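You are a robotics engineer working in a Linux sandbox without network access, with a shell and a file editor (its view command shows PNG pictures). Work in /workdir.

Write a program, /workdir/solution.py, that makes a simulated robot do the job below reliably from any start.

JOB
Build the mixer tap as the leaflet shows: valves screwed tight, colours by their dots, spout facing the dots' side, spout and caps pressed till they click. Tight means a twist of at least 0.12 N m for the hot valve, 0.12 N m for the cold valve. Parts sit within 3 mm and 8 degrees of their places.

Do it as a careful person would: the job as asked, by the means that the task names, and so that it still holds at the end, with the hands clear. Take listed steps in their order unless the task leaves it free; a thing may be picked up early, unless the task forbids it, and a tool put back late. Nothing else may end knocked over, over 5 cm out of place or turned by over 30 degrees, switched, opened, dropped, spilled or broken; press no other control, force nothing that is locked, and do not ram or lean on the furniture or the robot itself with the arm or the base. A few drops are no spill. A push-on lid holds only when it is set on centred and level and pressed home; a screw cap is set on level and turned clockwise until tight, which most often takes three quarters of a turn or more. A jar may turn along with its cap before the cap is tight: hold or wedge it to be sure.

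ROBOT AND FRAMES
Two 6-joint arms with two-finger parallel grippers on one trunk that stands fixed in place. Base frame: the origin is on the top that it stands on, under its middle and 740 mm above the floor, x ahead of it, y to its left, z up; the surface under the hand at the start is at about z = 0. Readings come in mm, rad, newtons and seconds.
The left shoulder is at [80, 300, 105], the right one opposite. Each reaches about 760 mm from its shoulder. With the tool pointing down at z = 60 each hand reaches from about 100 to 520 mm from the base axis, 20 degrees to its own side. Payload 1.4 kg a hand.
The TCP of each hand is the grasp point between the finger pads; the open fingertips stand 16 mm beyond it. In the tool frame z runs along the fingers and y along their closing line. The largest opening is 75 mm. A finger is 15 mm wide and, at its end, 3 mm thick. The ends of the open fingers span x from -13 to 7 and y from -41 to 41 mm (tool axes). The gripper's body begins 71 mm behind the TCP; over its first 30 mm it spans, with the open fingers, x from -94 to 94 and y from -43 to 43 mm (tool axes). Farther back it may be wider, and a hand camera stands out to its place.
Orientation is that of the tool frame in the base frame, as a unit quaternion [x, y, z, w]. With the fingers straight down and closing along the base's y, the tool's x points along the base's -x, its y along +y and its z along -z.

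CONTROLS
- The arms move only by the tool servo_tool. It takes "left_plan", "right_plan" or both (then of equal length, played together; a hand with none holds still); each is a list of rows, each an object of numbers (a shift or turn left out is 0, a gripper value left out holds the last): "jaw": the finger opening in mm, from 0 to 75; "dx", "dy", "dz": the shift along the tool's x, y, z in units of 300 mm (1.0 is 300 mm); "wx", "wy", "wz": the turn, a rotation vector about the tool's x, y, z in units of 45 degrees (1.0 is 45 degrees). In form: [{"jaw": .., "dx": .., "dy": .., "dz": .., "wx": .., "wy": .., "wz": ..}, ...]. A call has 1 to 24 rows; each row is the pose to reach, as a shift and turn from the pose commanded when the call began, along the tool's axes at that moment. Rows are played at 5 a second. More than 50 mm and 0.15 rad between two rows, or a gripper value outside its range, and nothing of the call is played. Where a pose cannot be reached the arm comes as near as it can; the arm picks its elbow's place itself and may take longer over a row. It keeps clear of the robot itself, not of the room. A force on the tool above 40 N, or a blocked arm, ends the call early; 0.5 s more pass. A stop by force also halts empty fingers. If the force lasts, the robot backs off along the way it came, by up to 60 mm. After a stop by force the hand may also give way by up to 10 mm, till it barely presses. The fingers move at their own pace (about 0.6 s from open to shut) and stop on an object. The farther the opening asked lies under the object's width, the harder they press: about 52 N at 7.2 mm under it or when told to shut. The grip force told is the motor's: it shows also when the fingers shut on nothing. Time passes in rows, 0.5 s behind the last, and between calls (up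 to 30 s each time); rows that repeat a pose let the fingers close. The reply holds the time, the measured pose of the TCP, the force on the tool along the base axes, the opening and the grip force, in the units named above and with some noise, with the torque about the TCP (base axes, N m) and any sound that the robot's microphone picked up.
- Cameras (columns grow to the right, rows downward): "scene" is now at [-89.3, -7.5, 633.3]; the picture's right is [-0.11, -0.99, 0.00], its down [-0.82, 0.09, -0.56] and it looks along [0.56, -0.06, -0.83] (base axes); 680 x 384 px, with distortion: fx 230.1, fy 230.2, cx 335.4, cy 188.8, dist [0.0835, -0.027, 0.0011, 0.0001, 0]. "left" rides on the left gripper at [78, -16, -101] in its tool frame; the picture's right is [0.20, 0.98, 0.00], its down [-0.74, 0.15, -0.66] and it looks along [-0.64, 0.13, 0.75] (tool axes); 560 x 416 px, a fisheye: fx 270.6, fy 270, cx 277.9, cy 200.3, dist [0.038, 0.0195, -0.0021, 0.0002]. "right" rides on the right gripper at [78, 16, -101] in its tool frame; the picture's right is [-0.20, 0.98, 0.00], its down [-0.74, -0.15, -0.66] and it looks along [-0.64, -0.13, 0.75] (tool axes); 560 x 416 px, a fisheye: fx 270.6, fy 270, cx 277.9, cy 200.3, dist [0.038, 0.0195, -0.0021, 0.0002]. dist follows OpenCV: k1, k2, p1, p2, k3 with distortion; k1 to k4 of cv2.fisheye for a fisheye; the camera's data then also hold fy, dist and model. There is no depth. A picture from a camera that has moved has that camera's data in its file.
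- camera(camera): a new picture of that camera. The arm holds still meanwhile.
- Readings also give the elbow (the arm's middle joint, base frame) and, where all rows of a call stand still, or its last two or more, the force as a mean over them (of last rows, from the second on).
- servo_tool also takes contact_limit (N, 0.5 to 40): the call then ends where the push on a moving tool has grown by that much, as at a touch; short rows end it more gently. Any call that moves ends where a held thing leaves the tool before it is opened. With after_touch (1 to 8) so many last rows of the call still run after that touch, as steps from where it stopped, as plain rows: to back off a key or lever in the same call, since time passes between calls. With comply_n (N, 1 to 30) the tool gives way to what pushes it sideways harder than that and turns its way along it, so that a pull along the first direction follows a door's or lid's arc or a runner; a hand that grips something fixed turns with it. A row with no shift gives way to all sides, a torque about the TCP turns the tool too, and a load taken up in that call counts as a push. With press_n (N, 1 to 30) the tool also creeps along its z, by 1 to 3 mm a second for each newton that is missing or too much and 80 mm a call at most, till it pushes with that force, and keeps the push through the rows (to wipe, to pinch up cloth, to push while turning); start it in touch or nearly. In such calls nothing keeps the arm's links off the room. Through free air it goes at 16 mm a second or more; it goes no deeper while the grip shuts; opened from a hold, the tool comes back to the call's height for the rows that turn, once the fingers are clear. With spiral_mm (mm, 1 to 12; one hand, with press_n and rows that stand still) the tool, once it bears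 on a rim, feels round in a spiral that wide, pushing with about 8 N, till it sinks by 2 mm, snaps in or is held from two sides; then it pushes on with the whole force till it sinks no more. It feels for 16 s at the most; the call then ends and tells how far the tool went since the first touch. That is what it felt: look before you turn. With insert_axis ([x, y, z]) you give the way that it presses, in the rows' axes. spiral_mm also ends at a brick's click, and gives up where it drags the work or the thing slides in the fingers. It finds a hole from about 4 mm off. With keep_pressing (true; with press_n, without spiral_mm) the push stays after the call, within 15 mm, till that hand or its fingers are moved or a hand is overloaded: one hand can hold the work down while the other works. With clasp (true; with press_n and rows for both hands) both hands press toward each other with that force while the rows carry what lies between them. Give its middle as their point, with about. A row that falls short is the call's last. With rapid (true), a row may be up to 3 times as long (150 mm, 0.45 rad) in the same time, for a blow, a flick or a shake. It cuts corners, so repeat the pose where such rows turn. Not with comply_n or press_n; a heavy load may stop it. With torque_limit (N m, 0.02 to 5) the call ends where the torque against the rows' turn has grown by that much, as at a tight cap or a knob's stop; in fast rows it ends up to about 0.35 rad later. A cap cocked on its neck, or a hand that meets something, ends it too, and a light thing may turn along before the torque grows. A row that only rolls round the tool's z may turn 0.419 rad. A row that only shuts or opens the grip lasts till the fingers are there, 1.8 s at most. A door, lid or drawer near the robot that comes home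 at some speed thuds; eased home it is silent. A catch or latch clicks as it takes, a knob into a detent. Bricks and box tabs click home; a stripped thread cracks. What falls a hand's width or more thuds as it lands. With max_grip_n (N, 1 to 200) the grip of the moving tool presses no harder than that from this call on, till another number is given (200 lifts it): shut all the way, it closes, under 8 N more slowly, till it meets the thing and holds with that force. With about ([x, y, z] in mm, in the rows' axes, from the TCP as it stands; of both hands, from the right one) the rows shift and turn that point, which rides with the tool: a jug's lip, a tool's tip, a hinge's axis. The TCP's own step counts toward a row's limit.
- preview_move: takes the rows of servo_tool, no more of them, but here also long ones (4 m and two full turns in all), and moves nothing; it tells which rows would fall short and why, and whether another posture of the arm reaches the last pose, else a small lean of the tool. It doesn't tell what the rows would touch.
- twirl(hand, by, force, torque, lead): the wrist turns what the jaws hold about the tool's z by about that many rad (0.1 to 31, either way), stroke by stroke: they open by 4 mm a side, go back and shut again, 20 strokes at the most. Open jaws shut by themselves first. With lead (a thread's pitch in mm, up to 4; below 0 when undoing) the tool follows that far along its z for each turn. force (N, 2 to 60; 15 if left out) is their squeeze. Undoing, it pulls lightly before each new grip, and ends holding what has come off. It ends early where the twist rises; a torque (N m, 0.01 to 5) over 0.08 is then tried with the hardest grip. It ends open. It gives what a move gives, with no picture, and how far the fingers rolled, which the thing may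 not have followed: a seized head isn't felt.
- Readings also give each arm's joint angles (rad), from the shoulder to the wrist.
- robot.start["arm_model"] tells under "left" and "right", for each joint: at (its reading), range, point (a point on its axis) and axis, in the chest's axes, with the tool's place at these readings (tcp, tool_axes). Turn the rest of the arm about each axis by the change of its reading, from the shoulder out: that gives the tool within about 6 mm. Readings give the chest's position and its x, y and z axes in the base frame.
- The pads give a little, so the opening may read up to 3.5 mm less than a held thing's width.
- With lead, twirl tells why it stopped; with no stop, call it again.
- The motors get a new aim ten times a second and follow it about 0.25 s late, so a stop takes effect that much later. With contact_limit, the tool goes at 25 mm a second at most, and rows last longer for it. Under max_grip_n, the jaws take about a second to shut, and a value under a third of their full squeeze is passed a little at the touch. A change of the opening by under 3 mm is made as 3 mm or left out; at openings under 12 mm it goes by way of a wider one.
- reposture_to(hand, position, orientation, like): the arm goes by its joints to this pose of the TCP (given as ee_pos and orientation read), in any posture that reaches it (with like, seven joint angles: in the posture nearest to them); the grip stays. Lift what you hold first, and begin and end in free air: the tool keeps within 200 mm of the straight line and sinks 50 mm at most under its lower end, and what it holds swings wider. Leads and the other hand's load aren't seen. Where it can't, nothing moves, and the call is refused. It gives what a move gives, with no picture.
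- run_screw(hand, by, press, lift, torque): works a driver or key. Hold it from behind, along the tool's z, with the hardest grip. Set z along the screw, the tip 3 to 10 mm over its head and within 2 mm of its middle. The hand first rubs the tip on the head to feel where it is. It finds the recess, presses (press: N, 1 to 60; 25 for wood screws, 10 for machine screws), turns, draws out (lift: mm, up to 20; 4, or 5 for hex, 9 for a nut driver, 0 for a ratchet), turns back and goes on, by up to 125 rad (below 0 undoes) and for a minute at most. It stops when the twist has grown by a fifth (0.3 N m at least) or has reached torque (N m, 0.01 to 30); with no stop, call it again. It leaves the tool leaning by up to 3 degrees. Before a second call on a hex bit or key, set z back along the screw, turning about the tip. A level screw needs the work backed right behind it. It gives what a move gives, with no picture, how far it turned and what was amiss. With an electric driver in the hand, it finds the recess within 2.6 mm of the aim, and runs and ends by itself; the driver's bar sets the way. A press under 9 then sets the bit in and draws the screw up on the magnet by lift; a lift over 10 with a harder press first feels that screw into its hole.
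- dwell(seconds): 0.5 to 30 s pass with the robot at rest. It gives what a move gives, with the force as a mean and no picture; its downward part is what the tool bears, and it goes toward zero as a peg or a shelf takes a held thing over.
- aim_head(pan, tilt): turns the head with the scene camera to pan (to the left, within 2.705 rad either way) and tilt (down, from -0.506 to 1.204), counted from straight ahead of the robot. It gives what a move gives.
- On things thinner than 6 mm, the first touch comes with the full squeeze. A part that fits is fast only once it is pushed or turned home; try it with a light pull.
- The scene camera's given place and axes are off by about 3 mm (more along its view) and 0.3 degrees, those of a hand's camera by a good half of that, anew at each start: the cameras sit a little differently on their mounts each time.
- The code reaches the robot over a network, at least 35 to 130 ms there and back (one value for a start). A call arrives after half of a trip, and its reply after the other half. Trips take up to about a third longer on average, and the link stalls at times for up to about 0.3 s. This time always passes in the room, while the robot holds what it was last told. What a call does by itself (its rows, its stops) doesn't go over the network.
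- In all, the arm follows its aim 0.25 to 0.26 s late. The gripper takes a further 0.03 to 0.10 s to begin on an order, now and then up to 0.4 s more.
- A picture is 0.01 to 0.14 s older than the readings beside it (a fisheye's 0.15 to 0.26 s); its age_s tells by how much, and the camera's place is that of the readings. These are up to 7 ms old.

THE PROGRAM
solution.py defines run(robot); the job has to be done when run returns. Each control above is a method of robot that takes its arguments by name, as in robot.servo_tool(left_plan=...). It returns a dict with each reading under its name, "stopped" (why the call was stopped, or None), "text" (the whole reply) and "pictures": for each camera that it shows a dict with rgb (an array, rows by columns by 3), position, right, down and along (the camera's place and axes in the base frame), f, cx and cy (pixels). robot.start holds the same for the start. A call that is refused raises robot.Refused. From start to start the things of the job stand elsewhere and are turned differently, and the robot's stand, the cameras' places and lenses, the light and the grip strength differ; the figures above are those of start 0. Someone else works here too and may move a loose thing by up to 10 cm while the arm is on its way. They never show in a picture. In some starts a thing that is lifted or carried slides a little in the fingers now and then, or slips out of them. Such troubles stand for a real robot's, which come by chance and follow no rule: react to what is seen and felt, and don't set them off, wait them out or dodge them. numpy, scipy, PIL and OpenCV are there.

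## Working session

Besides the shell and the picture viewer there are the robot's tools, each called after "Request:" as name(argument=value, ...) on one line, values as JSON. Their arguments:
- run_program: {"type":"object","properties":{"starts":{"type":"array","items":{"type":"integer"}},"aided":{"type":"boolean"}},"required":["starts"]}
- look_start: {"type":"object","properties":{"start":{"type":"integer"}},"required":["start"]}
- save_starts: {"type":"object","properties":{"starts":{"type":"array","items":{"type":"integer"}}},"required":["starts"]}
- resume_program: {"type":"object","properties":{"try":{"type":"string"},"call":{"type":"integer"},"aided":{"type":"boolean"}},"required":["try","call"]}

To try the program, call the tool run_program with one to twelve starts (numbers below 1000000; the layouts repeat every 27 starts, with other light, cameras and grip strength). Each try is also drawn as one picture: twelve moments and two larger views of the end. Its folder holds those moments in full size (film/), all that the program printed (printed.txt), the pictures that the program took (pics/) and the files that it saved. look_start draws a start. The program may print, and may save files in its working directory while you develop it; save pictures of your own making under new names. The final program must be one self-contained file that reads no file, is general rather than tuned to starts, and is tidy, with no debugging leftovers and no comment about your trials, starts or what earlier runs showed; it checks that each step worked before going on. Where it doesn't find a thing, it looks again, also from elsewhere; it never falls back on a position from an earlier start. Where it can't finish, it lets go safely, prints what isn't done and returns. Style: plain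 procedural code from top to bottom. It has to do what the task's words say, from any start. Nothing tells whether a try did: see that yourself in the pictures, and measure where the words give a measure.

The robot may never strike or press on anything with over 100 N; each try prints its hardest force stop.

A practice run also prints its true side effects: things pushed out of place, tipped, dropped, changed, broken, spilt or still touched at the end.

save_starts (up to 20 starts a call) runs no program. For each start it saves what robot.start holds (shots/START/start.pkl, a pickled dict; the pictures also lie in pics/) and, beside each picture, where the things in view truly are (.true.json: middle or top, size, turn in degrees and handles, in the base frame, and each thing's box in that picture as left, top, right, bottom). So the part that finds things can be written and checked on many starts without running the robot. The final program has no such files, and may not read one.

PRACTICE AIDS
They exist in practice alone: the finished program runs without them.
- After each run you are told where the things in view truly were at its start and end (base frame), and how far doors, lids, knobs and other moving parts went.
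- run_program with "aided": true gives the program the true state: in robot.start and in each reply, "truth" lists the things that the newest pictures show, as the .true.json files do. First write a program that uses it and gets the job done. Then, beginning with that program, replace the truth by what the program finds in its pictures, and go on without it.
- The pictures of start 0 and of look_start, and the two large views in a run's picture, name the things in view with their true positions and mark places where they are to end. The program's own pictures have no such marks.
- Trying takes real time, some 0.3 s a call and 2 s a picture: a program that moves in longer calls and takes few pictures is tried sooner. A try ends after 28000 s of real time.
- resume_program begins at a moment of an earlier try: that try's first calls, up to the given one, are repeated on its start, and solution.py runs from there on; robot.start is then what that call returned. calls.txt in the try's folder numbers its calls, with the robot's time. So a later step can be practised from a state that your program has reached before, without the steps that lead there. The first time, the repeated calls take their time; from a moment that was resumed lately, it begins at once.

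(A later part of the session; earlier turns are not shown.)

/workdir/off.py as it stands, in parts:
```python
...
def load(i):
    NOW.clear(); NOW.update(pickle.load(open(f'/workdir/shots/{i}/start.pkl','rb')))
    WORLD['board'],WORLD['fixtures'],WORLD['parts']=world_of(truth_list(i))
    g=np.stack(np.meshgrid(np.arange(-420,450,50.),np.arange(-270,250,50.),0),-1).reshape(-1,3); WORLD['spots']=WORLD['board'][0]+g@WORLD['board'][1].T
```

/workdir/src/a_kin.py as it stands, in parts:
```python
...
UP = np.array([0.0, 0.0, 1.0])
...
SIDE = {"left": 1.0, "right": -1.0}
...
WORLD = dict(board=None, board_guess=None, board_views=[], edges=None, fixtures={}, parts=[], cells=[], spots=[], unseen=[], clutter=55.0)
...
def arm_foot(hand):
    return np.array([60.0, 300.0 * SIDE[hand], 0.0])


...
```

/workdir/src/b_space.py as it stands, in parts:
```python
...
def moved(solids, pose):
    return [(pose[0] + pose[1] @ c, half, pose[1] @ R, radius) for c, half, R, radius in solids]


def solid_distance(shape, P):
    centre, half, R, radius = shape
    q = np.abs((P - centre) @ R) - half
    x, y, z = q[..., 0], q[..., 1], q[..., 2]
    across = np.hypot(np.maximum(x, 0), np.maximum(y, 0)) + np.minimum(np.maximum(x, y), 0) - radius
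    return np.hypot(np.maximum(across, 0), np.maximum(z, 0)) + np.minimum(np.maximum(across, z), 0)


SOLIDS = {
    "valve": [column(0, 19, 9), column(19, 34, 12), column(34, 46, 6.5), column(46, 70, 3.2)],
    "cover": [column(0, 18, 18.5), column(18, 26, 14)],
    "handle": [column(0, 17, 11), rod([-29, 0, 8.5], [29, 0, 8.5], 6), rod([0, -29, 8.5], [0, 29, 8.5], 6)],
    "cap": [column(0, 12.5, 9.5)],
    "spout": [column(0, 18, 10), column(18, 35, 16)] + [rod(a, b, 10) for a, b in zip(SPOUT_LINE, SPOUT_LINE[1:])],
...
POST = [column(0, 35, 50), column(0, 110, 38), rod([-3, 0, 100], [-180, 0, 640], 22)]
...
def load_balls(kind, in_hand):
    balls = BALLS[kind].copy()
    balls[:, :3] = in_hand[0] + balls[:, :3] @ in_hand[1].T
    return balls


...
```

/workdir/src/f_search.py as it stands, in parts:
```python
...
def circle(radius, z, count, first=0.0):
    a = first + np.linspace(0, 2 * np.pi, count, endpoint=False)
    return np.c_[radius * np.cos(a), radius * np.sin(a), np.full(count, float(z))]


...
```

```bash
cd /workdir; cat src/l_mount.py src/z_run.py src/h_survey.py; cat mk.sh mkr.sh dbg.py dbg_end.py
```

```text
# ------------------------------------------------------------------ putting parts in their places

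TRIALS = [(0, 0), (0, 0), (1.5, 0), (-1.5, 0), (0, 1.2), (0, -1.2), (3, 0), (-3, 0)]
THREAD, PITCH = 5.0, 5.0 / 3
TIGHT = 0.3


def board_in(picture):
    """The board as this picture shows it: near the hand that is truer than the calibration."""
    fit = measure_board(picture, False)
    return fit["pose"] if fit else WORLD["board"]


def feed(hand, seat):
    """Feeds the held part past the mouth of its seat, given in the board's frame. Returns the tool's pose when home."""
    part, board = ARM[hand]["held"], WORLD["board"]
    entry = ENTRY_Z[part["kind"]]

    def tool_at(z):
        return chain(chain(board, (seat[0] * FLAT + z * UP, seat[1])), inverse(part["in_hand"]))

    if not (reach(hand, tool_at(entry + HOVER + 3)) and holding(hand)):
        return None
    for along, across in TRIALS:
        picture = photograph(hand)
        measure_held(picture)
        board = board_in(picture)
        sight = unit(tool_pose(hand)[0] - picture["eye"])
        aside = along * unit(sight * FLAT) + across * unit(np.cross(UP, sight))
        settle(hand, shifted(tool_at(entry + HOVER), aside), 1)
        if lower(hand, shifted(tool_at(entry - 2), aside)):
            lower(hand, tool_at(seat[0][2] + 0.3), guided=True)
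        if not holding(hand):
            return None
        picture = photograph(hand)
        measure_held(picture)
        foot = chain(inverse(board_in(picture)), chain(tool_pose(hand), part["in_hand"]))[0]
        if foot[2] < PAST[part["kind"]]:
            return tool_at(seat[0][2])
        nudge(hand, 6 * UP)
        settle(hand, tool_at(entry + HOVER + 3), 2)
    return None


def press_home(hand):
    """Pushes down with the tool, harder each time, till there is a click. Then takes the push off."""
    down = (read_pose(hand)[1].T @ -UP).tolist()
    NOW["heard"] = ""
    for force in (10, 16, 23, 30):
        send(hand, [ARM[hand]["aim"] or read_pose(hand)] * 10, press_n=force, insert_axis=down)
        clicked = "snap" in NOW["heard"] or "click" in NOW["heard"]
        if clicked:
            break
    for _ in range(8):
        if NOW[hand + "_ft_force"][2] < 5:
            break
        nudge(hand, 3 * UP)
    return clicked


def height_on_board(picture, part):
    """How far over its seat the picture shows a part; None if it doesn't show there."""
    board = board_in(picture)
    pose = chain(board, chain(inverse(WORLD["board"]), part["pose"]))
    others = table_solids(part, WORLD["board"]) + moved(SOLIDS["board"], board)
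    fit = seek_outline(picture, part["kind"], part["side"], pose, doubt(pose, pose[0], [0.4, 0.4, 5], [0.5, 0.5, 4]), others, 14)
    if fit["share"] < LEAST_SHARE[part["kind"]]:
        return None
    return chain(inverse(board), fit["pose"])[0][2] - SEAT_Z[part["kind"]]


def nut_grips(board, side, yaws, lean, high):
    """Tool poses that hold the nut of a valve standing this high over its seat."""
    foot = board[0] + board[1] @ [SOCKET_X[side], 0, SEAT_Z["valve"]] + np.reshape(high, (-1, 1)) * UP
    return around(foot + 27.5 * UP, tool_axes(yaws, lean), foot[:, 2] + 23.5)


def stroke_plan(side):
    """The hand, lean, first heading and sweep that turn a valve farthest at one go."""
    yaws, options = np.radians(np.arange(360, -360, -5.0)), []
    for hand in SIDE:
        solids = obstacles(hand, other=PARK)
        for lean in np.radians([0, 12, 24, 36, 48, -12]):
            tools = nut_grips(WORLD["board"], side, yaws, lean, 2)
            good = (rate(hand, tools, 42, solids) > -2) & (joints_for(hand, backed(tools, BACK_OFF))[1] > 0.03)
            run = 0
            for yaw, usable_here in zip(yaws, good & ARM[hand]["calibrated"]):
                run = run + 1 if usable_here else 0
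                sweep = np.radians(5 * (run - 1))
                options.append((min(sweep, 3.7) - 2.5 * abs(lean) + 0.1 * sweep, hand, lean, yaw + sweep, sweep))
    best = max(option for option in options if option[4] > 0.5 or option is options[0])
    return best[1:] if best[4] > 0.5 else None


def screw_down(part):
    """Turns a valve clockwise, stroke by stroke, till it twice resists with a firm twist and shows at its seat."""
    side, plan = part["side"], stroke_plan(part["side"])
    if not plan:
        return False
    hand, lean, first, sweep = plan
    board, turned, tight = WORLD["board"], 0.0, False

    def grips(yaws, turns):
        return nut_grips(board, side, np.atleast_1d(yaws), lean, np.maximum(THREAD - PITCH * turns / (2 * np.pi) - 0.5, 0))

    def swing(start, end, turns, **options):
        yaws = np.linspace(start, end, int(abs(end - start) / 0.135) + 2)[1:]
        poses = zip(*grips(yaws, turns + max(start - end, 0) * np.linspace(0, 1, len(yaws))))
        return send(hand, [as_read(hand, pose) for pose in poses], **options)

    if not (park(OTHER[hand]) and reach(hand, backed(some(grips(first, 0), 0), BACK_OFF), 42)):
        return False
    board, yaw = board_in(photograph(hand)), first
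    while turned < 5 * 2 * np.pi and not tight:
        if not settle(hand, some(grips(yaw, turned), 0), 1) or not 19 < set_jaw(hand, 0, GRIP["valve"]) < 27:
            break
        stops, end = 0, max(first - sweep + 0.3, yaw - np.pi)
        while stops < 2 and yaw > end + 0.1:
            before = tool_pose(hand)[1]
            free = swing(yaw, end, turned, torque_limit=TIGHT)
            gone = yaw - end if free else -turn_vector(tool_pose(hand)[1] @ before.T)[2]
            stops = 0 if free else stops + 1 if gone < 0.35 else 1
            yaw, turned = yaw - gone, turned + gone
            end = min(end, yaw - 0.3) if stops == 1 else end
        tight = stops == 2
        set_jaw(hand, 42)
        if not tight:
            back = yaw + np.pi / 3 * np.floor((first - yaw) / (np.pi / 3) + 0.01)
            swing(yaw, back, turned, fresh=True)
            yaw = back
    set_jaw(hand, 42)
    slide(hand, backed(tool_pose(hand), BACK_OFF), fresh=True)
    high = height_on_board(photograph(hand), part)
    return tight and high is not None and high < 2


def put_in_place(hand, side):
    """Takes the held part to its seat, makes it fast there and checks it."""
    part = ARM[hand]["held"]
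    kind = part["kind"]
    score, seat = best_seat(hand, kind, side, part["in_hand"], part["width"], obstacles(hand))
    if score < -50 or not feed(hand, chain(inverse(WORLD["board"]), seat)):
        return False
    clicked = kind not in ("cap", "spout") or press_home(hand)
    part["seated"] = True
    let_go(hand, seat)
    if kind == "valve":
        part["pose"] = shifted(seat, -THREAD * UP)
        return screw_down(part)
    high = height_on_board(photograph(hand), part)
    return clicked and high is not None and high < 2.5


def plan_for(parts, side):
    """The part to take next and how: straight to its seat, by way of a better spot, or first dragged out of a tight place."""
    tight = []
    for planner in (lambda part: direct_plan(part, part["pose"], side), lambda part: detour_plan(part, side), drag_plan):
        plans = [(part, plan) for part in parts for plan in [planner(part)] if plan]
        for part, plan in sorted(plans, key=lambda pair: -pair[1]["score"]):
            if plan["gain"] > 0.3 if "gain" in plan else plan["score"] > -3.3:
                return part, plan
            tight.append((part, plan))
    return tight[0] if tight else (None, None)


def mount(kind, side):
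    """Finds a part of this kind and gets it to its seat, trying again after whatever goes amiss on the way."""
    for _ in range(14):
        parts = find_parts(kind, side, 1)
        if not parts:
            return False
        part, plan = plan_for(parts, side)
        if not plan:
            return False
        hand, part["lay"] = plan["hand"], part["pose"]
        if "shift" in plan:
            drag(part, plan)
            continue
        if not pick_up(part, plan):
            continue
        if "spot" in plan:
            put_down(hand, plan["spot"])
        else:
            done = put_in_place(hand, side)
            if part["seated"]:
                return done
        set_aside(hand)
    return False


def run(robot):
    NOW.update(robot.start, robot=robot)
    note_mounts(robot.start)
    for hand in SIDE:
        raise_arm(hand)
    left_over = list(STEPS)
    if survey_station() and survey_parts():
        while left_over and mount(*left_over[0]):
            left_over.pop(0)
        for hand in SIDE:
            set_aside(hand)
            park(hand)
    if left_over:
        print("Not done:", ", ".join(f"{side} {kind}" if side else kind for kind, side in left_over))
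    else:
        print("The tap is built.")
# ------------------------------------------------------------------ survey of the table

PLATES = [solid(arm_foot(hand), [38, 103, 3]) for hand in SIDE]


def find_fixture(pictures, name, turns, least):
    """Looks for a fixture at these turns from the board, and notes it if it shows well enough."""
    yaws = turns + (yaw_of(WORLD["board"][1]) if WORLD["board"] else 0)
    rough = locate(pictures, name, MIDDLE, 600, 5, yaws)[0][1]
    score, pose = locate(pictures, name, rough[0], 14, 2, yaw_of(rough[1]) + np.radians(np.arange(-4, 5)))[0]
    if score > least:
        WORLD["fixtures"][name] = pose
    return score > least


def without(pictures, *names):
    solids = [s for name in names if name in WORLD["fixtures"] for s in moved(SOLIDS[name], WORLD["fixtures"][name])]
    return [cover_solids(picture, solids) for picture in pictures]


def find_station(pictures):
    """Finds the board, the leaflet, the table's edges and the spout's stand. Beyond the table may be walls."""
    pictures = [cover_solids(picture, POST + PLATES) for picture in pictures]
    if not find_fixture(pictures, "board", np.radians(np.arange(0, 360, 4)), 0.35):
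        return False
    board = WORLD["board"] = WORLD["board_guess"] = WORLD["fixtures"]["board"]
    pictures = without(pictures, "board")
    find_fixture(pictures, "leaflet", np.radians(np.arange(-24, 25, 3)), 0.25)
    WORLD["edges"] = [sign * np.array([table_edge(without(pictures, "leaflet"), sign * way) for way in np.eye(3)[:2]])
                      for sign in (-1, 1)]
    (left, front), (right, back) = WORLD["edges"]
    for name, x, y, turned in (("wall", 0, back, 0), ("wall 2", left - 45, 0, 1), ("wall 3", right + 45, 0, -1)):
        WORLD["fixtures"][name] = chain(board, (np.array([x, y, 0]), rot(2, turned * np.pi / 2)))
    cells = WORLD["cells"] = board[0] + patch(np.arange(left + 40, right - 30, 50), np.arange(front + 40, back - 30, 50), 0) @ board[1].T
    WORLD["spots"] = cells[(length(cells - board[0]) < 480) & on_table(cells, 85)]
    find_fixture(pictures, "stand", YAWS[::6], 0.3)
    find_fixture(without(pictures, "stand"), "block", YAWS[:7:6], 0.45)
    return "stand" in WORLD["fixtures"] and "leaflet" in WORLD["fixtures"]


def survey_station():
    """Looks over the table with the head, and again from other angles if something stays unfound."""
    pictures = []
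    for pans, tilt in (((-0.65, 0.0, 0.65), 1.0), ((-1.0, -0.3, 0.3, 1.0), 0.8), ((-0.5, 0.5), 1.2)):
        for pan in pans:
            call("aim_head", pan=pan, tilt=tilt)
            pictures.append(photograph("scene"))
        if find_station(pictures):
            break
    return "stand" in WORLD["fixtures"]


#!/bin/sh
# mk.sh [final | file.py]
cd /workdir
if [ "$1" = final ]; then cat src/*.py > solution.py; else cat src/[a-y]_*.py dbg.py ${1:-src/z_run.py} dbg_end.py > solution.py; fi
python3 -m pyflakes solution.py 2>/dev/null | head; python3 -c "import solution"
#!/bin/sh
# mkr.sh run kind side
cd /workdir; S="'$3'"; [ "$3" = None ] && S=None
cat > r.py <<F
def run(robot):
    left_over = resume(robot,'$1',('$2',$S))
    while left_over and mount(*left_over[0]): left_over.pop(0)
    for hand in SIDE:
        set_aside(hand); park(hand)
    print(left_over)
F
./mk.sh r.py; grep " mount $2 $3" runs/$1/log.txt
import pickle,time,traceback,os
np.set_printoptions(precision=1,suppress=True,linewidth=170)
KINDS={'valve cover':'cover','cross handle':'handle','hot valve':'valve','cold valve':'valve','index cap':'cap','spout':'spout'}
SHOTS=[]; TRUTH={'calls':0,'depth':0,'tag':[]}
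def log(*a):
    with open('log.txt','a') as f: print('%4d'%TRUTH['calls'],' '*TRUTH['depth'],*a,file=f)
def state():
    return dict(now={k:v for k,v in NOW.items() if k not in('robot','pictures','heard','arm_model')},call=TRUTH['calls'],
        arm={h:dict(ARM[h],held=ARM[h]['held'] and dict(ARM[h]['held']),barred=list(ARM[h]['barred'])) for h in SIDE},world=dict(WORLD,fixtures=dict(WORLD['fixtures']),parts=[dict(p) for p in WORLD['parts']],board_views=[]))
_photograph=photograph
def photograph(camera):
    p=_photograph(camera); d=dict(NOW['pictures'][camera]); d['jpg']=cv2.imencode('.png',d.pop('rgb'))[1]
    with open('shots.pkl','ab') as f: pickle.dump(dict(state(),camera=camera,data=d,tag='/'.join(TRUTH['tag'])),f)
    return p
_call=call
def call(name,**k):
    TRUTH['calls']+=1; r=_call(name,**k); t=r['text']
    if r['stopped'] or 'out of reach' in t: log('STOP',r['stopped'],[l[:200] for l in t.split('\n') if 'out of reach' in l] or (t[:200] if r['stopped']=='refused' else ''))
    if 'press_n' in k: log('PRESS',k['press_n'],where([h for h in SIDE if h+'_plan' in k][0]),[l[:200] for l in t.split('\n') if not l.startswith(('left','right','chest','head','t:','truth'))])
    for l in t.split('\n'):
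        if any(w in l.lower() for w in('sound','click','thud','crack','heard')): log('SOUND',l[:200])
    return r
def brief(v):
        if 'share' in v and 'merit' in v: return 'fit %.2f/%d'%(v['share'],v['support'])
        if 'shift' in v: return 'plan %s drag s%.1f g%.1f tool %s lean %d y_z %.2f shift %s'%(v['hand'],v['score'],v['gain'],v['tool'][0],np.degrees(np.arccos(-v['tool'][1][2,2])),v['tool'][1][2,1],v['shift'])
        if 'tool' in v: return 'plan %s w%d j%d s%.1f tool %s lean %d%s'%(v['hand'],v['width'],v['jaw'],v['score'],v['tool'][0],np.degrees(np.arccos(-v['tool'][1][2,2])),' spot %s'%v['spot'][0] if 'spot' in v else '')
        if 'kind' in v: return '%s %s %s'%(v['side'] or '',v['kind'],brief(v['pose']))
        return 'pic' if 'camera' in v else 'dict'
    if isinstance(v,tuple) and len(v)==2 and isinstance(v[1],np.ndarray) and v[1].shape==(3,3): return '%s t%.0f'%(v[0],np.degrees(tilt_of(v[1])))
    if isinstance(v,(list,tuple)): return '['+', '.join(brief(x) for x in v[:6])+']'
    return '%.2f'%v if isinstance(v,float) else str(v)
def traced(name,enter=False,extra=None):
    fn=globals()[name]
    def w(*a,**k):
        s=' '.join(brief(x) for x in a)
        if enter: log(name,s)
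        TRUTH['depth']+=1; TRUTH['tag'].append(name)
        try: r=fn(*a,**k)
        finally: TRUTH['depth']-=1; TRUTH['tag'].pop()
        log(name if enter else name+' '+s,'->',brief(r),extra(*a) if extra else ''); return r
    globals()[name]=w
_set_jaw=set_jaw
def set_jaw(hand,jaw,force=200):
    w=_set_jaw(hand,jaw,force)
    if jaw==0 and 'screw_down' not in TRUTH['tag']: log('grip %.1f'%w,where(hand))
    return w
def true_of(kind): return [(t['centre'],t['yaw'],t['tilt']) for t in NOW.get('truth',[]) if KINDS.get(t['name'])==kind]
def held_note(pic):
    h=ARM[pic['camera']]['held']; d=chain(inverse(h['gripped']),h['in_hand']); G=h['gripped'][1]
    return 'shift %s turn %s'%(h['in_hand'][0]+h['in_hand'][1][:,2]*10-h['gripped'][0]-G[:,2]*10,np.degrees(G@turn_vector(d[1])))
def where(hand,*a):
    return 'at %s F %s w %.1f'%(tool_pose(hand)[0],np.array(NOW[hand+'_ft_force']),opening(hand))
for n in('mount','drag','pick_up','put_down','put_in_place','screw_down','inspect','feed'): traced(n,True)
for n in('survey_station','survey_parts','plan_for','refit','height_on_board','stroke_plan','look_at'): traced(n)
traced('calibrate',extra=lambda h:(ARM[h]['calibrated'],np.degrees(ARM[h]['fix'][:6])))
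traced('measure_held',extra=held_note); traced('lower',extra=where); traced('press_home',True,extra=where)
_board_in=board_in
def board_in(pic):
    f=measure_board(pic,False); b=WORLD['board']; tcp=true_pose(pic['camera'],pic['q'])[0]
    h=ARM[pic['camera']]['held']
    log('board',brief(f),f and chain(f['pose'],inverse(b))[0]+f['pose'][1]@b[1].T@tcp-tcp,'foot %s'%chain(inverse(f['pose'] if f else b),chain(true_pose(pic['camera'],pic['q']),h['in_hand']))[0] if h else ''); return f['pose'] if f else b
_mount=mount
def mount(*a):
    with open('state_%s_%s.pkl'%a,'wb') as f: pickle.dump((ARM,WORLD,TRUTH['calls']),f)
    log('parts',[brief(p) for p in loose_parts()]); return _mount(*a)
def resume(robot,path,step):
    A,W,c=pickle.load(open('/workdir/runs/%s/state_%s_%s.pkl'%(path,*step),'rb')); NOW.update(robot.start,robot=robot); ARM.update(A); WORLD.update(W); TRUTH['calls']=c
    if 'left_ee_pos' not in NOW: call('dwell',seconds=.5)
    return STEPS[STEPS.index(step):]
_run=run
def run(robot):
    try: _run(robot)
    except Exception: log(traceback.format_exc()); print(traceback.format_exc()[-600:])
    log('cpu',time.process_time())
```

```bash
cd /workdir; cat src/e_picture.py src/g_outline.py src/i_calibrate.py
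```

```text
# ------------------------------------------------------------------ pictures

MIDDLE = np.array([330.0, 0.0, 0.0])


def project(picture, P):
    """Pixels of points given in the base frame."""
    x, y, z = np.moveaxis((P - picture["eye"]) @ picture["axes"], -1, 0)
    k = picture["dist"]
    if picture["model"] == "fisheye":
        r = np.hypot(x, y) + 1e-9
        angle = np.arctan2(r, z)
        a2 = np.minimum(angle, 1.5) ** 2
        scale = angle * (1 + a2 * (k[0] + a2 * (k[1] + a2 * (k[2] + a2 * k[3])))) / r
        u, v = x * scale, y * scale
    else:
        x, y = x / np.maximum(z, 1), y / np.maximum(z, 1)
        r2 = np.minimum(x * x + y * y, 3.5)
        scale = 1 + r2 * (k[0] + r2 * (k[1] + r2 * k[4]))
        u = x * scale + 2 * k[2] * x * y + k[3] * (r2 + 2 * x * x)
        v = y * scale + k[2] * (r2 + 2 * y * y) + 2 * k[3] * x * y
    return np.stack([picture["cx"] + picture["f"] * u, picture["cy"] + picture["fy"] * v], -1)


def sample(image, uv, how=cv2.INTER_LINEAR):
    """The image's values at these pixels; zero outside it."""
    flat = np.clip(uv, -50, 2000).reshape(-1, 2).astype(np.float32)
    values = cv2.remap(image, np.resize(flat, (len(flat) // 1024 + 1, 1024, 2)), None, how)
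    return values.reshape((-1,) + image.shape[2:])[:len(flat)].reshape(uv.shape[:-1] + image.shape[2:])


def usable(picture, uv):
    return sample(picture["open"], uv, cv2.INTER_NEAREST) > 0


def hidden(eye, P, solids, start=2.5):
    """Which points have a solid between them and the eye."""
    span = length(eye - P)
    rays, hit = unit(eye - P), np.zeros(len(P), bool)
    for shape in solids:
        size = length(shape[1] + shape[3] * FLAT)
        t = ((shape[0] - P) * rays).sum(-1)
        k = np.nonzero(~hit & (length(P + t[:, None] * rays - shape[0]) < size) & (t > -size))[0]
        t = np.maximum(t[k] - size, start)
        for _ in range(14):
            if not len(k):
                break
            gap = solid_distance(shape, P[k] + t[:, None] * rays[k])
            hit[k[(gap < 0.05) & (t < span[k])]] = True
            going = (gap >= 0.05) & (gap < 3 * size)
            k, t = k[going], (t + 1.1 * gap + 0.3)[going]
    return hit


def cover_up(picture, balls):
    """Takes the hull of these balls out of the picture's usable area."""
    spokes = unit(np.array([(x, y, z) for x in (-1, 0, 1) for y in (-1, 0, 1) for z in (-1, 0, 1)]))
    P = (balls[:, None, :3] + balls[:, None, 3:] * spokes).reshape(-1, 3)
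    P = P[unit(P - picture["eye"]) @ picture["axes"][:, 2] > 0.2]
    if len(P) > 2:
        cv2.fillConvexPoly(picture["open"], cv2.convexHull(np.round(project(picture, P)).astype(np.int32)), 0)


def place_camera(picture):
    """Sets a hand camera's place from the newest calibration."""
    if picture["camera"] in SIDE:
        picture["eye"], picture["axes"] = true_camera(picture["camera"], picture["q"])


def ramp(values, low, high):
    return np.clip((values - low) / (high - low), 0, 1)


def stuff_maps(picture, level, warm, red):
    """How much each pixel looks like each material, from 0 to 1. Brightness counts against the table nearby."""
    small, spread = level[::4, ::4], picture["f"] * 12 / max(picture["eye"][2], 150)
    grey = (np.abs(cv2.blur(warm, (5, 5))) < 0.03)[::4, ::4] & (picture["open"][::4, ::4] > 0)
    shade = np.ones_like(small)
    for low, high in ((0.5, 1.8), (0.7, 1.35), (0.8, 1.2)):
        weight = (grey & (small > low * shade) & (small < high * shade)).astype(np.float32)
        shade = (cv2.GaussianBlur(weight * small, (0, 0), spread) + 0.004 * shade) / (cv2.GaussianBlur(weight, (0, 0), spread) + 0.004)
    bright = level / cv2.resize(shade, level.shape[::-1])
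    light, dark, plain = ramp(bright, 1.12, 1.35), ramp(bright, 0.5, 0.3), ramp(np.abs(warm), 0.13, 0.08)
    ruddy = ramp(red - 0.55 * warm, 0.02, 0.1) * ramp(red, 0.12, 0.25)
    return dict(table=ramp(np.abs(warm), 0.07, 0.035) * (1 - light) * (1 - dark), metal=np.maximum(light, 0.6 * dark) * plain,
                dark=dark, paper=ramp(bright, 1.2, 1.5) * plain, wood=ramp(warm, 0.06, 0.11) * ramp(warm, 0.3, 0.22), red=ruddy,
                brass=ramp(warm, 0.12, 0.24) * (1 - ruddy), blue=ramp(warm, -0.04, -0.13))


def table_colour(picture, rgb):
    """The colour of the bare table: the largest cool and evenly tinted share of what lies in its plane."""
    P = np.stack(np.meshgrid(np.arange(-50, 800, 11.0), np.arange(-700, 700, 11.0), 0), -1).reshape(-1, 3)
    P = P[usable(picture, project(picture, P)) & (length(P - (WORLD["board"] or (MIDDLE,))[0]) < 450)]
    P = P[~hidden(picture["eye"], P, table_solids())]
    colours = sample(cv2.blur(rgb, (5, 5)), project(picture, P)) if len(P) > 30 else rgb[picture["open"] > 0]
    colours = colours[colours.sum(1) >= np.percentile(colours.sum(1), 15)] + 1
    tint = (colours[:, 0] - colours[:, 2]) / colours.sum(1)
    cool = np.percentile(tint, 25)
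    for _ in range(3):
        bare = np.abs(tint - cool) <= max(0.018, np.abs(tint - cool).min())
        cool = np.median(tint[bare])
    return np.median(colours[bare], 0)


def develop(camera, data):
    """A picture with the robot masked out and the table's colour turned to (1, 1, 1)."""
    given = np.array(data["position"], float), turn(turn_vector(np.array([data["right"], data["down"], data["along"]]).T))
    picture = dict(data, camera=camera, eye=given[0], axes=given[1])
    rgb = data["rgb"].astype(np.float32)
    picture["open"] = np.zeros(rgb.shape[:2], np.uint8)
    picture["open"][2:-2, 2:-2] = 1
    if camera in SIDE:
        rows, columns = np.indices(rgb.shape[:2])
        picture["open"][np.hypot(columns - data["cx"], rows - data["cy"]) > 292] = 0
        picture["q"] = backward(camera, chain(given, inverse(ARM[camera]["mount"])))[0]
        balls, count = tool_balls(camera, opening(camera)) + [0, 0, 0, 1.5], len(FINGER)
        tool = chain(given, inverse(ARM[camera]["mount"]))
        balls[:, :3] = tool[0] + balls[:, :3] @ tool[1].T
        for group in (balls[:count], balls[count:2 * count], balls[2 * count:2 * count + 21]):
            cover_up(picture, group)
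        place_camera(picture)
    for hand in set(SIDE) - {camera}:
        (p, R), arm = arm_balls(hand, joints(hand))
        links = np.c_[np.vstack([arm_foot(hand) + 30 * UP, arm]), np.r_[45, ARM_RADII]]
        for i in range(len(links) - 1):
            cover_up(picture, links[i:i + 2])
        balls = tool_balls(hand, opening(hand)) + [0, 0, 0, 6]
        cover_up(picture, np.c_[p + balls[:, :3] @ R.T, balls[:, 3]])
    image = cv2.GaussianBlur(rgb / table_colour(picture, rgb), (0, 0), 0.7)
    total = image.sum(2) + 0.35
    warm, red = (image[..., 0] - image[..., 2]) / total, (image[..., 0] - image[..., 1]) / total
    picture.update(image=image, warm=warm, red=red)
    picture["stuff"] = stuff_maps(picture, image.mean(2), warm, red)
    return picture


def photograph(camera):
    return develop(camera, call("camera", camera=camera)["pictures"][camera])


def note_mounts(start):
    for hand in SIDE:
        data = start["pictures"][hand]
        axes = turn(turn_vector(np.array([data["right"], data["down"], data["along"]]).T))
        ARM[hand]["mount"] = chain(inverse(read_pose(hand)), (np.array(data["position"], float), axes))


# ------------------------------------------------------------------ outlines

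# An outline is a table of rows: point, tangent, outward direction, and the kind of step the picture shows there.
PLAIN, WARM, RED, BLUE, DARK = range(5)
COLOUR = {"hot": RED, "cold": BLUE, None: PLAIN}
# Profiles of the round parts: pairs of height and radius, from the foot up.
PROFILES = {
    "thread": [(0, 0), (0, 8), (1, 8.75), (18.5, 8.75)],
    "nut": [(19, 8.75), (19, 12.5), (21, 12.5), (34, 11.8), (34, 6.5)],
    "collar": [(34.5, 6.5), (45.8, 6.5), (45.8, 3)],
    "stem": [(46.5, 3), (68.5, 3), (70, 2), (70, 0)],
    "cover": [(0, 0), (0, 18.3), (16, 18.3), (22, 15.5), (26, 9.5), (26, 6.8)],
    "hub": [(0, 0), (0, 11), (17, 11), (17, 4.2)],
    "spoke": [(13, 3.6), (23, 5), (27, 4.8), (28.5, 3.5), (28.5, 0)],
    "cap": [(0, 0), (0, 9.5), (10, 9.5), (12.5, 5), (12.5, 0)],
    "bulb": [(0, 0), (0, 10), (18, 10), (18, 15), (28, 15), (35, 9)],
    "outlet": [(76, 0), (76, 10.3), (90, 10.3), (90, 9)],
}


def outline(P, tangent, outward, kind):
    return np.column_stack([P, np.broadcast_to(tangent, P.shape), np.broadcast_to(outward, P.shape), np.full(len(P), kind)])


def straight(a, b, outward, kind, gap):
    count = max(1, int(length(b - a) / gap + 0.5))
    return outline(a + (np.arange(count)[:, None] + 0.5) / count * (b - a), unit(b - a), outward, kind)


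def ring(centre, radius, kind, gap=2.5):
    outward = circle(1, 0, max(10, int(2 * np.pi * radius / gap)))
    return outline(centre + radius * outward, np.cross(UP, outward), outward, kind)


def box_outline(eye, centre, half, kind):
    rows, axis = [], np.eye(3)
    for i, j, k in ((0, 1, 2), (1, 2, 0), (2, 0, 1)):
        for a, b in ((1, 1), (1, -1), (-1, 1), (-1, -1)):
            if (a * (eye - centre)[i] > half[i]) != (b * (eye - centre)[j] > half[j]):
                middle = centre + a * half[i] * axis[i] + b * half[j] * axis[j]
                rows.append(straight(middle - half[k] * axis[k], middle + half[k] * axis[k], a * axis[i] + b * axis[j], kind, 5))
    return np.vstack(rows)


def lathe(eye, profile, kind, pose=(np.zeros(3), np.eye(3)), gap=1.6):
    """The contour of a round body as seen from the eye."""
    eye = (eye - pose[0]) @ pose[1]
    profile, rows = np.array(profile, float), [np.zeros((0, 10))]
    normals = unit(np.diff(profile, axis=0) * [1, -1])
    for (z, r), (z2, r2), (out, up) in zip(profile, profile[1:], normals):
        cosine = (r * out - up * (eye[2] - z)) / (out * np.hypot(*eye[:2]) + 1e-9)
        for angle in np.arctan2(eye[1], eye[0]) + np.arccos([cosine] if abs(cosine) < 1 else []) * np.array([[1], [-1]]):
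            for way in rot(2, angle)[:, :, 0]:
                rows.append(straight(r * way + z * UP, r2 * way + z2 * UP, out * way + up * UP, kind, gap))
    for (z, r), below, above in zip(profile[1:], normals, normals[1:]):
        edge = ring(z * UP, r, kind, gap)
        faces = [normal[0] * edge[:, 6:9] + normal[1] * UP for normal in (below, above)]
        facing = [((eye - edge[:, :3]) * face).sum(1) > 0 for face in faces]
        edge[:, 6:9] = faces[0] + faces[1]
        rows.append(edge[(facing[0] != facing[1]) & (below[0] * above[1] > below[1] * above[0])])
    rows = np.vstack(rows)
    return np.c_[pose[0] + rows[:, :3] @ pose[1].T, rows[:, 3:6] @ pose[1].T, rows[:, 6:9] @ pose[1].T, rows[:, 9]]


def outline_of(kind, side, eye):
    """What a thing shows of its edges, in its own frame, to an eye given in that frame."""
    if kind == "board":
        rows = [box_outline(eye, 7.5 * UP, [134.5, 54.4, 7.5], WARM)]
        rows += [ring(np.array([x, -40.8, 15]), 9.85, colour) for x, colour in ((-75, RED), (75, BLUE))]
        rows += [ring(screw, 3.85, PLAIN) for screw in patch([-122.2, 122.2], [-42, 42], 15.5)]
        rows += [ring(np.array([x, 0, SOCKET_TOP]), r, PLAIN, 3.5) for x in SOCKET_X.values() for r in (19.05, 9.7 if x else 10.5)]
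    elif kind == "block":
        rows = [box_outline(eye, 13 * UP, [75, 30, 13], WARM)] + [ring(np.array([x, 0, 26]), 10.5, DARK) for x in BLOCK_HOLES]
    elif kind == "stand":
        rows = [box_outline(eye, centre, half, WARM) for centre, half, _, _ in SOLIDS["stand"][:2]]
        rows += [lathe(eye, [(6, 8), (80, 8)], WARM, (SPOUT_ARC[-1] * FLAT, np.eye(3)), 4)]
    elif kind == "valve":
        rows = [lathe(eye, PROFILES[name], WARM) for name in ("thread", "nut", "stem")]
        rows += [lathe(eye, PROFILES["collar"], COLOUR[side])]
    elif kind == "handle":
        rows = [lathe(eye, PROFILES["spoke"], PLAIN, (8.5 * UP, rot(2, a) @ rot(1, np.pi / 2))) for a in YAWS[::6]]
        rows += [lathe(eye, PROFILES["hub"], PLAIN), ring(17 * UP, 4.2, DARK, 1.6)]
    elif kind == "spout":
        line = np.vstack([SPOUT_LINE[:1], SPOUT_ARC, SPOUT_LINE[-1:] + 15 * UP])
        rows = [lathe(eye, [(0, 9), (length(b - a), 9)], PLAIN, (a, turn_onto(UP, b - a)), 3) for a, b in zip(line, line[1:])]
        rows += [lathe(eye, PROFILES["bulb"], PLAIN), lathe(eye, PROFILES["outlet"], PLAIN, (SPOUT_ARC[-1] * FLAT, np.eye(3)))]
    elif kind == "cover":
        rows = [lathe(eye, PROFILES["cover"], PLAIN), ring(26 * UP, 6.8, DARK, 0.8)]
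    else:
        rows = [lathe(eye, PROFILES["cap"], COLOUR[side], gap=1.2)]
    return np.vstack(rows)


def edge_response(picture, uv, normal, kind, width=0.6):
    """The strength of the step across each outline point, where it is of the kind expected."""
    inner, outer = (sample(picture["image"], uv + sign * width * normal, cv2.INTER_CUBIC) for sign in (-1, 1))
    step = length(inner - outer)
    a, b = uv - (width + 1.4) * normal, uv + (width + 1.4) * normal
    warm, red = (sample(picture[name], a) - sample(picture[name], b) for name in ("warm", "red"))
    gate = np.select([kind == WARM, kind == RED, kind == BLUE, kind == DARK],
                     [warm / 0.08, red / 0.1, -warm / 0.1, (outer - inner).sum(-1) / (step + 1e-6)], 1.0)
    return step * np.clip(gate, 0, 1) * usable(picture, a) * usable(picture, b)


def visible_outline(picture, kind, side, pose, others):
    """Points, pixels, outward normals in the picture and kinds of those outline points that the camera can see."""
    rows = outline_of(kind, side, (picture["eye"] - pose[0]) @ pose[1])
    P = pose[0] + rows[:, :3] @ pose[1].T
    uv = project(picture, P)
    along, outward = (project(picture, P + 0.05 * rows[:, i:i + 3] @ pose[1].T) - uv for i in (3, 6))
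    normal = unit(along[:, ::-1] * [-1, 1])
    normal *= np.where((normal * outward).sum(1) < 0, -1, 1)[:, None]
    seen = usable(picture, uv + 2 * normal) & usable(picture, uv - 2 * normal) & (length(along) > 0.01)
    core = [(c, np.maximum(half - 0.5, 0), R, max(r - 1.6, 0)) for c, half, R, r in moved(SOLIDS[kind], pose)]
    seen[seen] = ~hidden(picture["eye"], P[seen], core + others)
    return P[seen], uv[seen], normal[seen], rows[seen, 9]


def nudged(pose, change):
    return pose[0] + change[:3], turn(change[3:]) @ pose[1]


def doubt(pose, pivot, shifts, turns, axes=np.eye(3)):
    """Covariance of a pose that may be shifted along, and turned about, axes through a pivot."""
    spread = np.block([[axes, -np.cross(np.eye(3), pose[0] - pivot) @ axes], [np.zeros((3, 3)), axes]])
    return spread @ np.diag(np.r_[np.broadcast_to(shifts, 3), np.radians(np.broadcast_to(turns, 3))] ** 2) @ spread.T


def fit_outline(picture, kind, side, pose, cov, others, change=np.zeros(6), reaches=(6, 4, 2.5, 1.5, 1.5)):
    """Moves a pose, as far as its covariance allows, till the thing's outline lies on the picture's edges."""
    prior = np.linalg.inv(cov)
    for reach in reaches:
        now = nudged(pose, change)
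        P, uv, normal, kinds = visible_outline(picture, kind, side, now, others)
        if len(P) < 8:
            return dict(pose=pose, info=0 * prior, support=0, share=0, strain=0, merit=-99)
        steps, i = np.arange(-reach - 0.5, reach + 0.6, 0.25), np.arange(len(P))
        response = edge_response(picture, uv[:, None] + steps[:, None] * normal[:, None], normal[:, None], kinds[:, None])
        middle = response[:, 1:-1]
        peaks = middle * ((middle >= response[:, :-2]) & (middle > response[:, 2:]))
        j = (np.sqrt(peaks) * np.exp(-0.5 * (steps[1:-1] / reach) ** 2)).argmax(1)
        a, b, c = response[i, j], response[i, j + 1], response[i, j + 2]
        offset = steps[j + 1] + 0.125 * np.clip((a - c) / np.minimum(a - 2 * b + c, -1e-9), -1, 1)
        weight = ramp(peaks[i, j], 0.04, 0.19)
        slope = np.stack([((project(picture, P + 0.05 * e) - uv) * normal).sum(1) / 0.05 for e in np.eye(3)], 1)
        J = np.c_[slope, np.cross(P - now[0], slope)]
        step, scale = np.zeros(6), max(0.5, reach / 3.5)
        for _ in range(6):
            w = 0.25 * weight / (1 + ((offset - J @ step) / scale) ** 2) ** 1.5 / scale ** 2
            info = J.T @ (J * w[:, None])
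            step = np.linalg.solve(info + prior, J.T @ (w * offset) - prior @ change)
        change = np.r_[change[:3] + step[:3], turn_vector(turn(step[3:]) @ turn(change[3:]))]
    support, strain = (weight * np.exp(-0.5 * ((offset - J @ step) / 0.7) ** 2)).sum(), change @ prior @ change
    return dict(pose=nudged(pose, change), info=info, support=support, share=support / len(P), strain=strain,
                merit=support - 0.35 * len(P) - strain / 2)


def seek_outline(picture, kind, side, pose, cov, others, reach, count=3):
    """Fits an outline from the few shifts in the picture, up to reach pixels, at which it lies best on edges."""
    P, uv, normal, kinds = visible_outline(picture, kind, side, pose, others)
    if len(P) < 8:
        return fit_outline(picture, kind, side, pose, cov, others)
    P, uv, normal, kinds = (values[::len(P) // 130 + 1] for values in (P, uv, normal, kinds))
    shifts = np.stack(np.meshgrid(*[np.arange(-reach, reach + 0.1, 2.0)] * 2), -1)
    response = np.minimum(edge_response(picture, uv + shifts[:, :, None], normal, kinds, 1.5), 0.5)
    score = (response @ np.where(kinds == PLAIN, 0.4, 1)).astype(np.float32)
    peaks = score >= cv2.dilate(score, np.ones((5, 5)))
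    slope = np.stack([(project(picture, P + 0.05 * e) - uv) / 0.05 for e in np.eye(3)], -1)
    J = np.concatenate([slope, np.cross((P - pose[0])[:, None], slope)], -1).mean(0)
    gain = cov @ J.T @ np.linalg.inv(J @ cov @ J.T + np.eye(2))
    fits = [fit_outline(picture, kind, side, pose, cov, others, gain @ shift)
            for shift in shifts[peaks][np.argsort(-score[peaks])[:count]]]
    return max(fits, key=lambda fit: fit["merit"])


# ------------------------------------------------------------------ hand camera views and calibration

FIX_SPREAD = np.r_[np.radians([0.7, 0.7, 1.0, 3.5, 3.5, 3.5]), [4.0] * 3, [1.5] * 3, np.radians([0.2] * 3)]


def view_options(hand, target, near, far, *without):
    """Joint readings from which the hand's camera sees a point past the fingers, each with a score."""
    count = 12000
    axes = turn(RANDOM.normal(0, 0.55, (count, 3)) * FLAT) @ tool_axes(RANDOM.uniform(-np.pi, np.pi, count), 0)
    sight = RANDOM.uniform([-0.52, -0.45, 1], [-0.22, 0.45, 1], (count, 3))
    distance = RANDOM.uniform(near, far, count)
    eye = target - distance[:, None] * (axes @ unit(sight)[..., None])[..., 0]
    q, room = joints_for(hand, (eye - axes @ ARM[hand]["mount"][0], axes))
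    score = 2 * unit(eye - target)[:, 2] - distance / 200 - np.abs(sight[:, 1]) - 5
    for barred in ARM[hand]["barred"]:
        room[length((q - barred) * LEVERS) < 45] = 0
    good = np.nonzero((room > 0.04) & (eye[:, 2] > 0.3 * distance))[0][:600]
    if len(good):
        margin, slack = (14, 0.02) if ARM[hand]["calibrated"] else (35, 0.08)
        good = good[(clearance(hand, q[good], 75, obstacles(hand), slack=slack) > [margin + WORLD["clutter"], margin]).all(1)]
    blocking = obstacles(hand, *without) + arm_mount(hand)[:1]
    spots = target + np.vstack([circle(16, 0, 4), np.zeros(3)])
    shown = np.mean([~hidden(eye[good], np.tile(spot, (len(good), 1)), blocking, 6) for spot in spots], 0)
    return q[good], score[good] + 3 * shown


def solve_calibration():
    """Fits the board's place and both arms' errors to all the views of the board so far."""
    views, guess = WORLD["board_views"], WORLD["board_guess"]

    def unpack(x):
        fixes = {}
        for hand, values in zip(SIDE, (x[3:18], x[18:])):
            fixes[hand] = fix = values * FIX_SPREAD
            fix[6:9] -= forward(hand, HOME + fix[:6])[0][0] - forward(hand, HOME)[0][0]
        return (guess[0] + 5 * x[:3] * FLAT, rot(2, 0.02 * x[2]) @ guess[1]), fixes

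    groups = {hand: [np.array(values) for values in zip(*[view[1:] for view in views if view[0] == hand])] for hand in SIDE}

    def misfit(x):
        board, fixes = unpack(x)
        terms = [x]
        for hand, group in groups.items():
            if group:
                q, p, R, whiten = group
                seen = chain(true_camera(hand, q, fixes[hand]), (p, R))
                error = (whiten @ np.c_[seen[0] - board[0], turn_vector(seen[1] @ board[1].T)][..., None])[..., 0]
                size = (error ** 2).sum(1, keepdims=True) / 12 + 1e-9
                terms.append((error * np.sqrt(np.log1p(size) / size)).ravel())
        return np.concatenate(terms)

    WORLD["solution"] = least_squares(misfit, WORLD.get("solution", np.zeros(33)), max_nfev=25).x
    board, fixes = unpack(WORLD["solution"])
    WORLD["board"] = WORLD["fixtures"]["board"] = board
    for hand in SIDE:
        ARM[hand]["fix"] = fixes[hand]


def note_board(picture, fit):
    """Adds a fit of the board to the calibration."""
    hand = picture["camera"]
    noise = doubt(fit["pose"], true_pose(hand, picture["q"])[0], 0.6, 0.2)
    cov = noise + np.linalg.inv(fit["info"] + np.diag([1e-3] * 3 + [30] * 3))
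    seen = chain(inverse((picture["eye"], picture["axes"])), fit["pose"])
    WORLD["board_views"].append((hand, picture["q"], *seen, np.linalg.cholesky(np.linalg.inv(cov)).T))
    solve_calibration()
    place_camera(picture)


def held_solids(picture):
    held = ARM[picture["camera"]]["held"]
    return moved(SOLIDS[held["kind"]], chain(true_pose(picture["camera"], picture["q"]), held["in_hand"])) if held else []


def measure_board(picture, rough):
    """The board as one picture shows it, or None. Before an arm is calibrated it may be far from where it is expected."""
    board, others = WORLD["board"], table_solids(WORLD["board"]) + held_solids(picture)
    if rough:
        starts = [pose for _, pose in locate([picture], "board", board[0], 90, 3, yaw_of(board[1]) + np.radians(np.arange(-12, 13, 2)))]
        fits = [seek_outline(picture, "board", None, pose, doubt(pose, board[0], 12, 4), others, 10) for pose in starts]
        fits.append(seek_outline(picture, "board", None, board, doubt(board, picture["eye"], 10, 3.5), others, 40))
    else:
        fits = [seek_outline(picture, "board", None, board, doubt(board, picture["eye"], 3, 1), others, 8, 2)]
    fit = max(fits, key=lambda fit: fit["support"])
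    return fit if fit["share"] > 0.58 and fit["support"] > (90 if rough else 45) else None


def calibrate(hand, wanted=8):
    """Looks at the board from postures that differ widely. Returns the pictures, with their cameras corrected."""
    target = WORLD["board"][0] + 70 * UP
    pictures, visited, good = [], [], 0
    for _ in range(2 * wanted):
        q, score = view_options(hand, target, 200 if good else 280, 380)
        if len(q) < 5:
            q, score = view_options(hand, target, 250, 620)
        if not len(q):
            break
        if visited:
            score = score + 4 * length((q[:, None] - np.array(visited)) * [1, 0.7, 0.7, 1, 1.3, 0.6]).min(1)
        visited.append(q[score.argmax()])
        if not travel(hand, visited[-1], 75):
            continue
        pictures.append(photograph(hand))
        fit = measure_board(pictures[-1], good < 4)
        if fit:
            note_board(pictures[-1], fit)
            good += 1
        if good >= wanted:
            break
    ARM[hand]["calibrated"] = good >= 4
    return pictures
```

```bash
cd /workdir; cat p2.py off.py summ.py sub.py; ls runs | tr '\n' ' '
```

```text
from off import *
from multiprocessing import Pool
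def one(i):
    load(i)
    for h in SIDE: ARM[h]['calibrated']=True
    b=WORLD['board']; out=[]
    for p in WORLD['parts']:
        side=p['side'] or ('hot' if p['kind']!='spout' else None)
        c=middle(p['kind'],p['pose']); r=min(length((c-arm_foot(h))[:2]) for h in SIDE)
        d=direct_plan(p,p['pose'],side)
        if d:
            if d['score']<-2.5: out.append('%s r%d direct %.1f'%(p['kind'],r,d['score']))
            continue
        loc=(c-b[0])@b[1]
        s='%s r%d b(%d,%d)'%(p['kind'],r,loc[0],loc[1])
        for n in range(4):
            e=direct_plan(p,p['pose'],side) or detour_plan(p,side)
            s+=' [%s]'%('%sw%d %.1f'%('~'*('spot' in e),e['width'],e['score']) if e else 'NONE')
            if e and e['score']>-3.5: break
            t=time.time(); g=drag_plan(p)
            if not g: s+=' NODRAG'; break
            s+=' drag(%d,%d) l%d s%.1f g%.1f'%(*(g['shift']@b[1])[:2],np.degrees(np.arccos(-g['tool'][1][2,2])),g['score'],g['gain']); p['pose']=shifted(p['pose'],g['shift'])
        out.append(s)
    return '%d: '%i+'\n    '.join(out)
if __name__=='__main__':
    with Pool(2) as P:
        for l in P.imap(one,map(int,sys.argv[1:]) if sys.argv[1:] else range(27)): print(l,flush=True)
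import glob,json,pickle,time,sys
import numpy as np
for f in sorted(glob.glob('/workdir/src/[a-y]_*.py')): exec(compile(open(f).read(),f,'exec'))
np.set_printoptions(precision=2,suppress=True,linewidth=170)
KINDS={'valve cover':'cover','cross handle':'handle','hot valve':'valve','cold valve':'valve','index cap':'cap','spout':'spout'}
def truth_pose(t):
    R=rot(2,np.radians(t['yaw']))@rot(1,np.radians(t['tilt'])); c=np.array(t['centre'],float); k=KINDS.get(t['name'])
    if k=='spout': return c-R@[0,-44.5,80.5],R
    if k is None: return c*FLAT,R
    return c-R[:,2]*{'valve':35,'cover':13,'handle':8.5,'cap':6.25}[k],R
def truth_list(i):
    T={}
    for c in ['scene','left','right']:
        for t in json.load(open(f'/workdir/shots/{i}/pics/000_{c}.true.json'))['things']: T[(t['name'],tuple(t['centre']))]=t
    return list(T.values())
def world_of(T):
    sp=[t for t in T if t['name']=='spout'][0]; B=rot(2,np.radians(sp['yaw'])); b=np.array(sp['centre'])*FLAT-B@[200,105,0]
    board=(b,B); F=dict(board=board,block=chain(board,(np.array([-250.,90,0]),np.eye(3))),stand=(truth_pose(sp)[0]*FLAT,B),wall=chain(board,(np.array([0,480.,0]),np.eye(3))))
    P=[]
    for t in T:
        if t['name']=='tap leaflet': F['leaflet']=truth_pose(t)
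        else: P.append(dict(kind=KINDS[t['name']],side=t['name'].split()[0] if KINDS[t['name']]=='valve' else None,pose=truth_pose(t),seated=False))
    return board,F,P
def load(i):
    NOW.clear(); NOW.update(pickle.load(open(f'/workdir/shots/{i}/start.pkl','rb')))
    WORLD['board'],WORLD['fixtures'],WORLD['parts']=world_of(truth_list(i))
    g=np.stack(np.meshgrid(np.arange(-420,450,50.),np.arange(-270,250,50.),0),-1).reshape(-1,3); WORLD['spots']=WORLD['board'][0]+g@WORLD['board'][1].T
import sys,glob,re
for d in sorted(sum([glob.glob('/workdir/runs/'+a+'*') for a in sys.argv[1:]],[]),key=lambda d:(d.split('/')[-1][:3],int(d.split('start')[1]))):
    try: L=open(d+'/log.txt').read().split('\n')
    except Exception: print(d,'no log'); continue
    out=[]; cur=None; head=[]
    for l in L:
        t=l[5:].strip(); n=l[:4].strip()
        if t.startswith('mount ->'): cur.append('' if 'True' in t else 'FAILED'); continue
        if t.startswith('mount '): cur=[n+':'+'-'.join(w[:2] for w in t.split()[1:])]; out.append(cur); continue
        c=cur if cur is not None else head
        if t.startswith('calibrate') and 'False' in t: c.append('NOCAL')
        elif t.startswith('survey') and 'False' in t: c.append('NOSURVEY')
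        elif t.startswith('plan_for'): c.append('NOPLAN' if 'None]' in t.split('->')[1][-8:] else t.split('plan ')[1][0].upper()+('~' if 'spot' in t else ''))
        elif t.startswith('STOP'): c.append('' if 'torque' in t else 'reach@'+n if 'out of reach' in t else 'STOP@%s(%s)'%(n,re.sub(r'.*hand\): ','',t)[:40]))
        elif t.startswith('SOUND'): c.append(t[13:])
        elif t.startswith('PRESS'): c.append('p'+t.split()[1])
        elif t.startswith('look_at'): c.append('o' if 'pic' in t else 'x')
        elif t.startswith('lower') and 'False' in t: c.append('held@'+n)
        elif t.startswith('board None'): c.append('b?')
        elif t.startswith('measure_held') and 'False' in t: c.append('h?')
        elif t.startswith('height_on'): c.append('z'+t.split('->')[1].strip()[:4])
        elif re.search(r'-> (False|None)',t) and not t.startswith('set_aside'): c.append(t.split()[0]+'!'+n)
        elif t.startswith(('rake','shove','turn_over')) and '->' not in t: c.append(t.split()[0]+'@'+n)
        elif 'Error' in l: c.append(l[:100])
        elif t.startswith('cpu'): head.append('calls %s cpu %d'%(n,float(t.split()[1])))
    f=lambda c:re.sub(r'\b([ox])( \1)+\b',lambda m:m[1]+str(len(m[0])//2+1),' '.join(w for w in c if w))
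    print(d.split('/')[-1],f(head),'|',' | '.join(f(c) for c in out))
def sub(f,a,b,n=1):
    s=open('/workdir/src/'+f).read(); assert a in s,(f,a); open('/workdir/src/'+f,'w').write(s.replace(a,b) if n==0 else s.replace(a,b,n))
def swap(f,start,end,new):
    s=open('/workdir/src/'+f).read(); a=s.index(start); b=s.index(end,a+1) if end else len(s); open('/workdir/src/'+f,'w').write(s[:a]+new+s[b:])
002_start1 004_start0 005_start0 006_start0 007_start0 008_start22 009_start22 010_start22 011_start22 012_start22 013_start22 014_start22 015_start22 016_start22 017_start22 018_start22 019_start22 020_start12 020_start22 020_start25 020_start8 021_start22 022_start12 022_start8 023_start0 023_start11 023_start12 023_start16 023_start19 023_start23 023_start24 023_start4 023_start8 024_start22 025_start0 025_start14 025_start16 025_start19 025_start4 025_start8 026_start22 027_start22 028_start1 028_start2 028_start3 028_start5 028_start7 028_start9 029_start0 029_start16 029_start5 030_start16 031_start15 031_start16 031_start4 031_start5 031_start6 031_start8 032_start9 
```

```bash
cd /workdir; cat > top.py <<'E'
from off import *
ims=[]
for i in map(int,sys.argv[1:]):
    load(i); S=0.55; im=np.full((520,620,3),255,np.uint8); b=WORLD['board']
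    def px(P): 
        L=(np.atleast_2d(P)-b[0])@b[1]; return np.c_[310+L[:,0]*S,200-L[:,1]*S].round().astype(np.int32)
    g=np.stack(np.meshgrid(np.arange(-560,560,1/S),np.arange(-580,360,1/S),0),-1).reshape(-1,3)@b[1].T+b[0]
    for z,col in((5,(180,180,180)),(20,(120,120,120)),(100,(60,60,160))):
        for sh in [s for n,p in WORLD['fixtures'].items() if 'wall' not in n for s in moved(SOLIDS[n],p)]+POST[:2]:
            m=solid_distance(sh,g+z*UP)<0
            u=px(g[m]) if m.any() else np.zeros((0,2),int); u=u[(u[:,0]>=0)&(u[:,0]<620)&(u[:,1]>=0)&(u[:,1]<520)]; im[u[:,1],u[:,0]]=col
    for p in WORLD['parts']:
        for B in load_balls(p['kind'],p['pose']): cv2.circle(im,tuple(px(B[:3])[0].tolist()),max(1,int(B[3]*S)),{'valve':(0,140,200),'cover':(0,160,0),'handle':(160,0,160),'cap':(255,0,0),'spout':(0,0,0)}[p['kind']],-1)
    for h in SIDE:
        c=tuple(px(arm_foot(h))[0].tolist()); cv2.circle(im,c,8,(0,0,255),-1)
        for r in(550,650): cv2.circle(im,c,int(r*S),(200,200,255),1)
    cv2.putText(im,str(i),(5,25),0,.8,(0,0,0),2); ims.append(im)
while len(ims)%3: ims.append(ims[0]*0)
cv2.imwrite('v/a.png',np.vstack([np.hstack(ims[k:k+3]) for k in range(0,len(ims),3)]))
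E
python3 top.py 3 4 5 15 6 8 0 13 16 && echo ok
```

```text
ok
```

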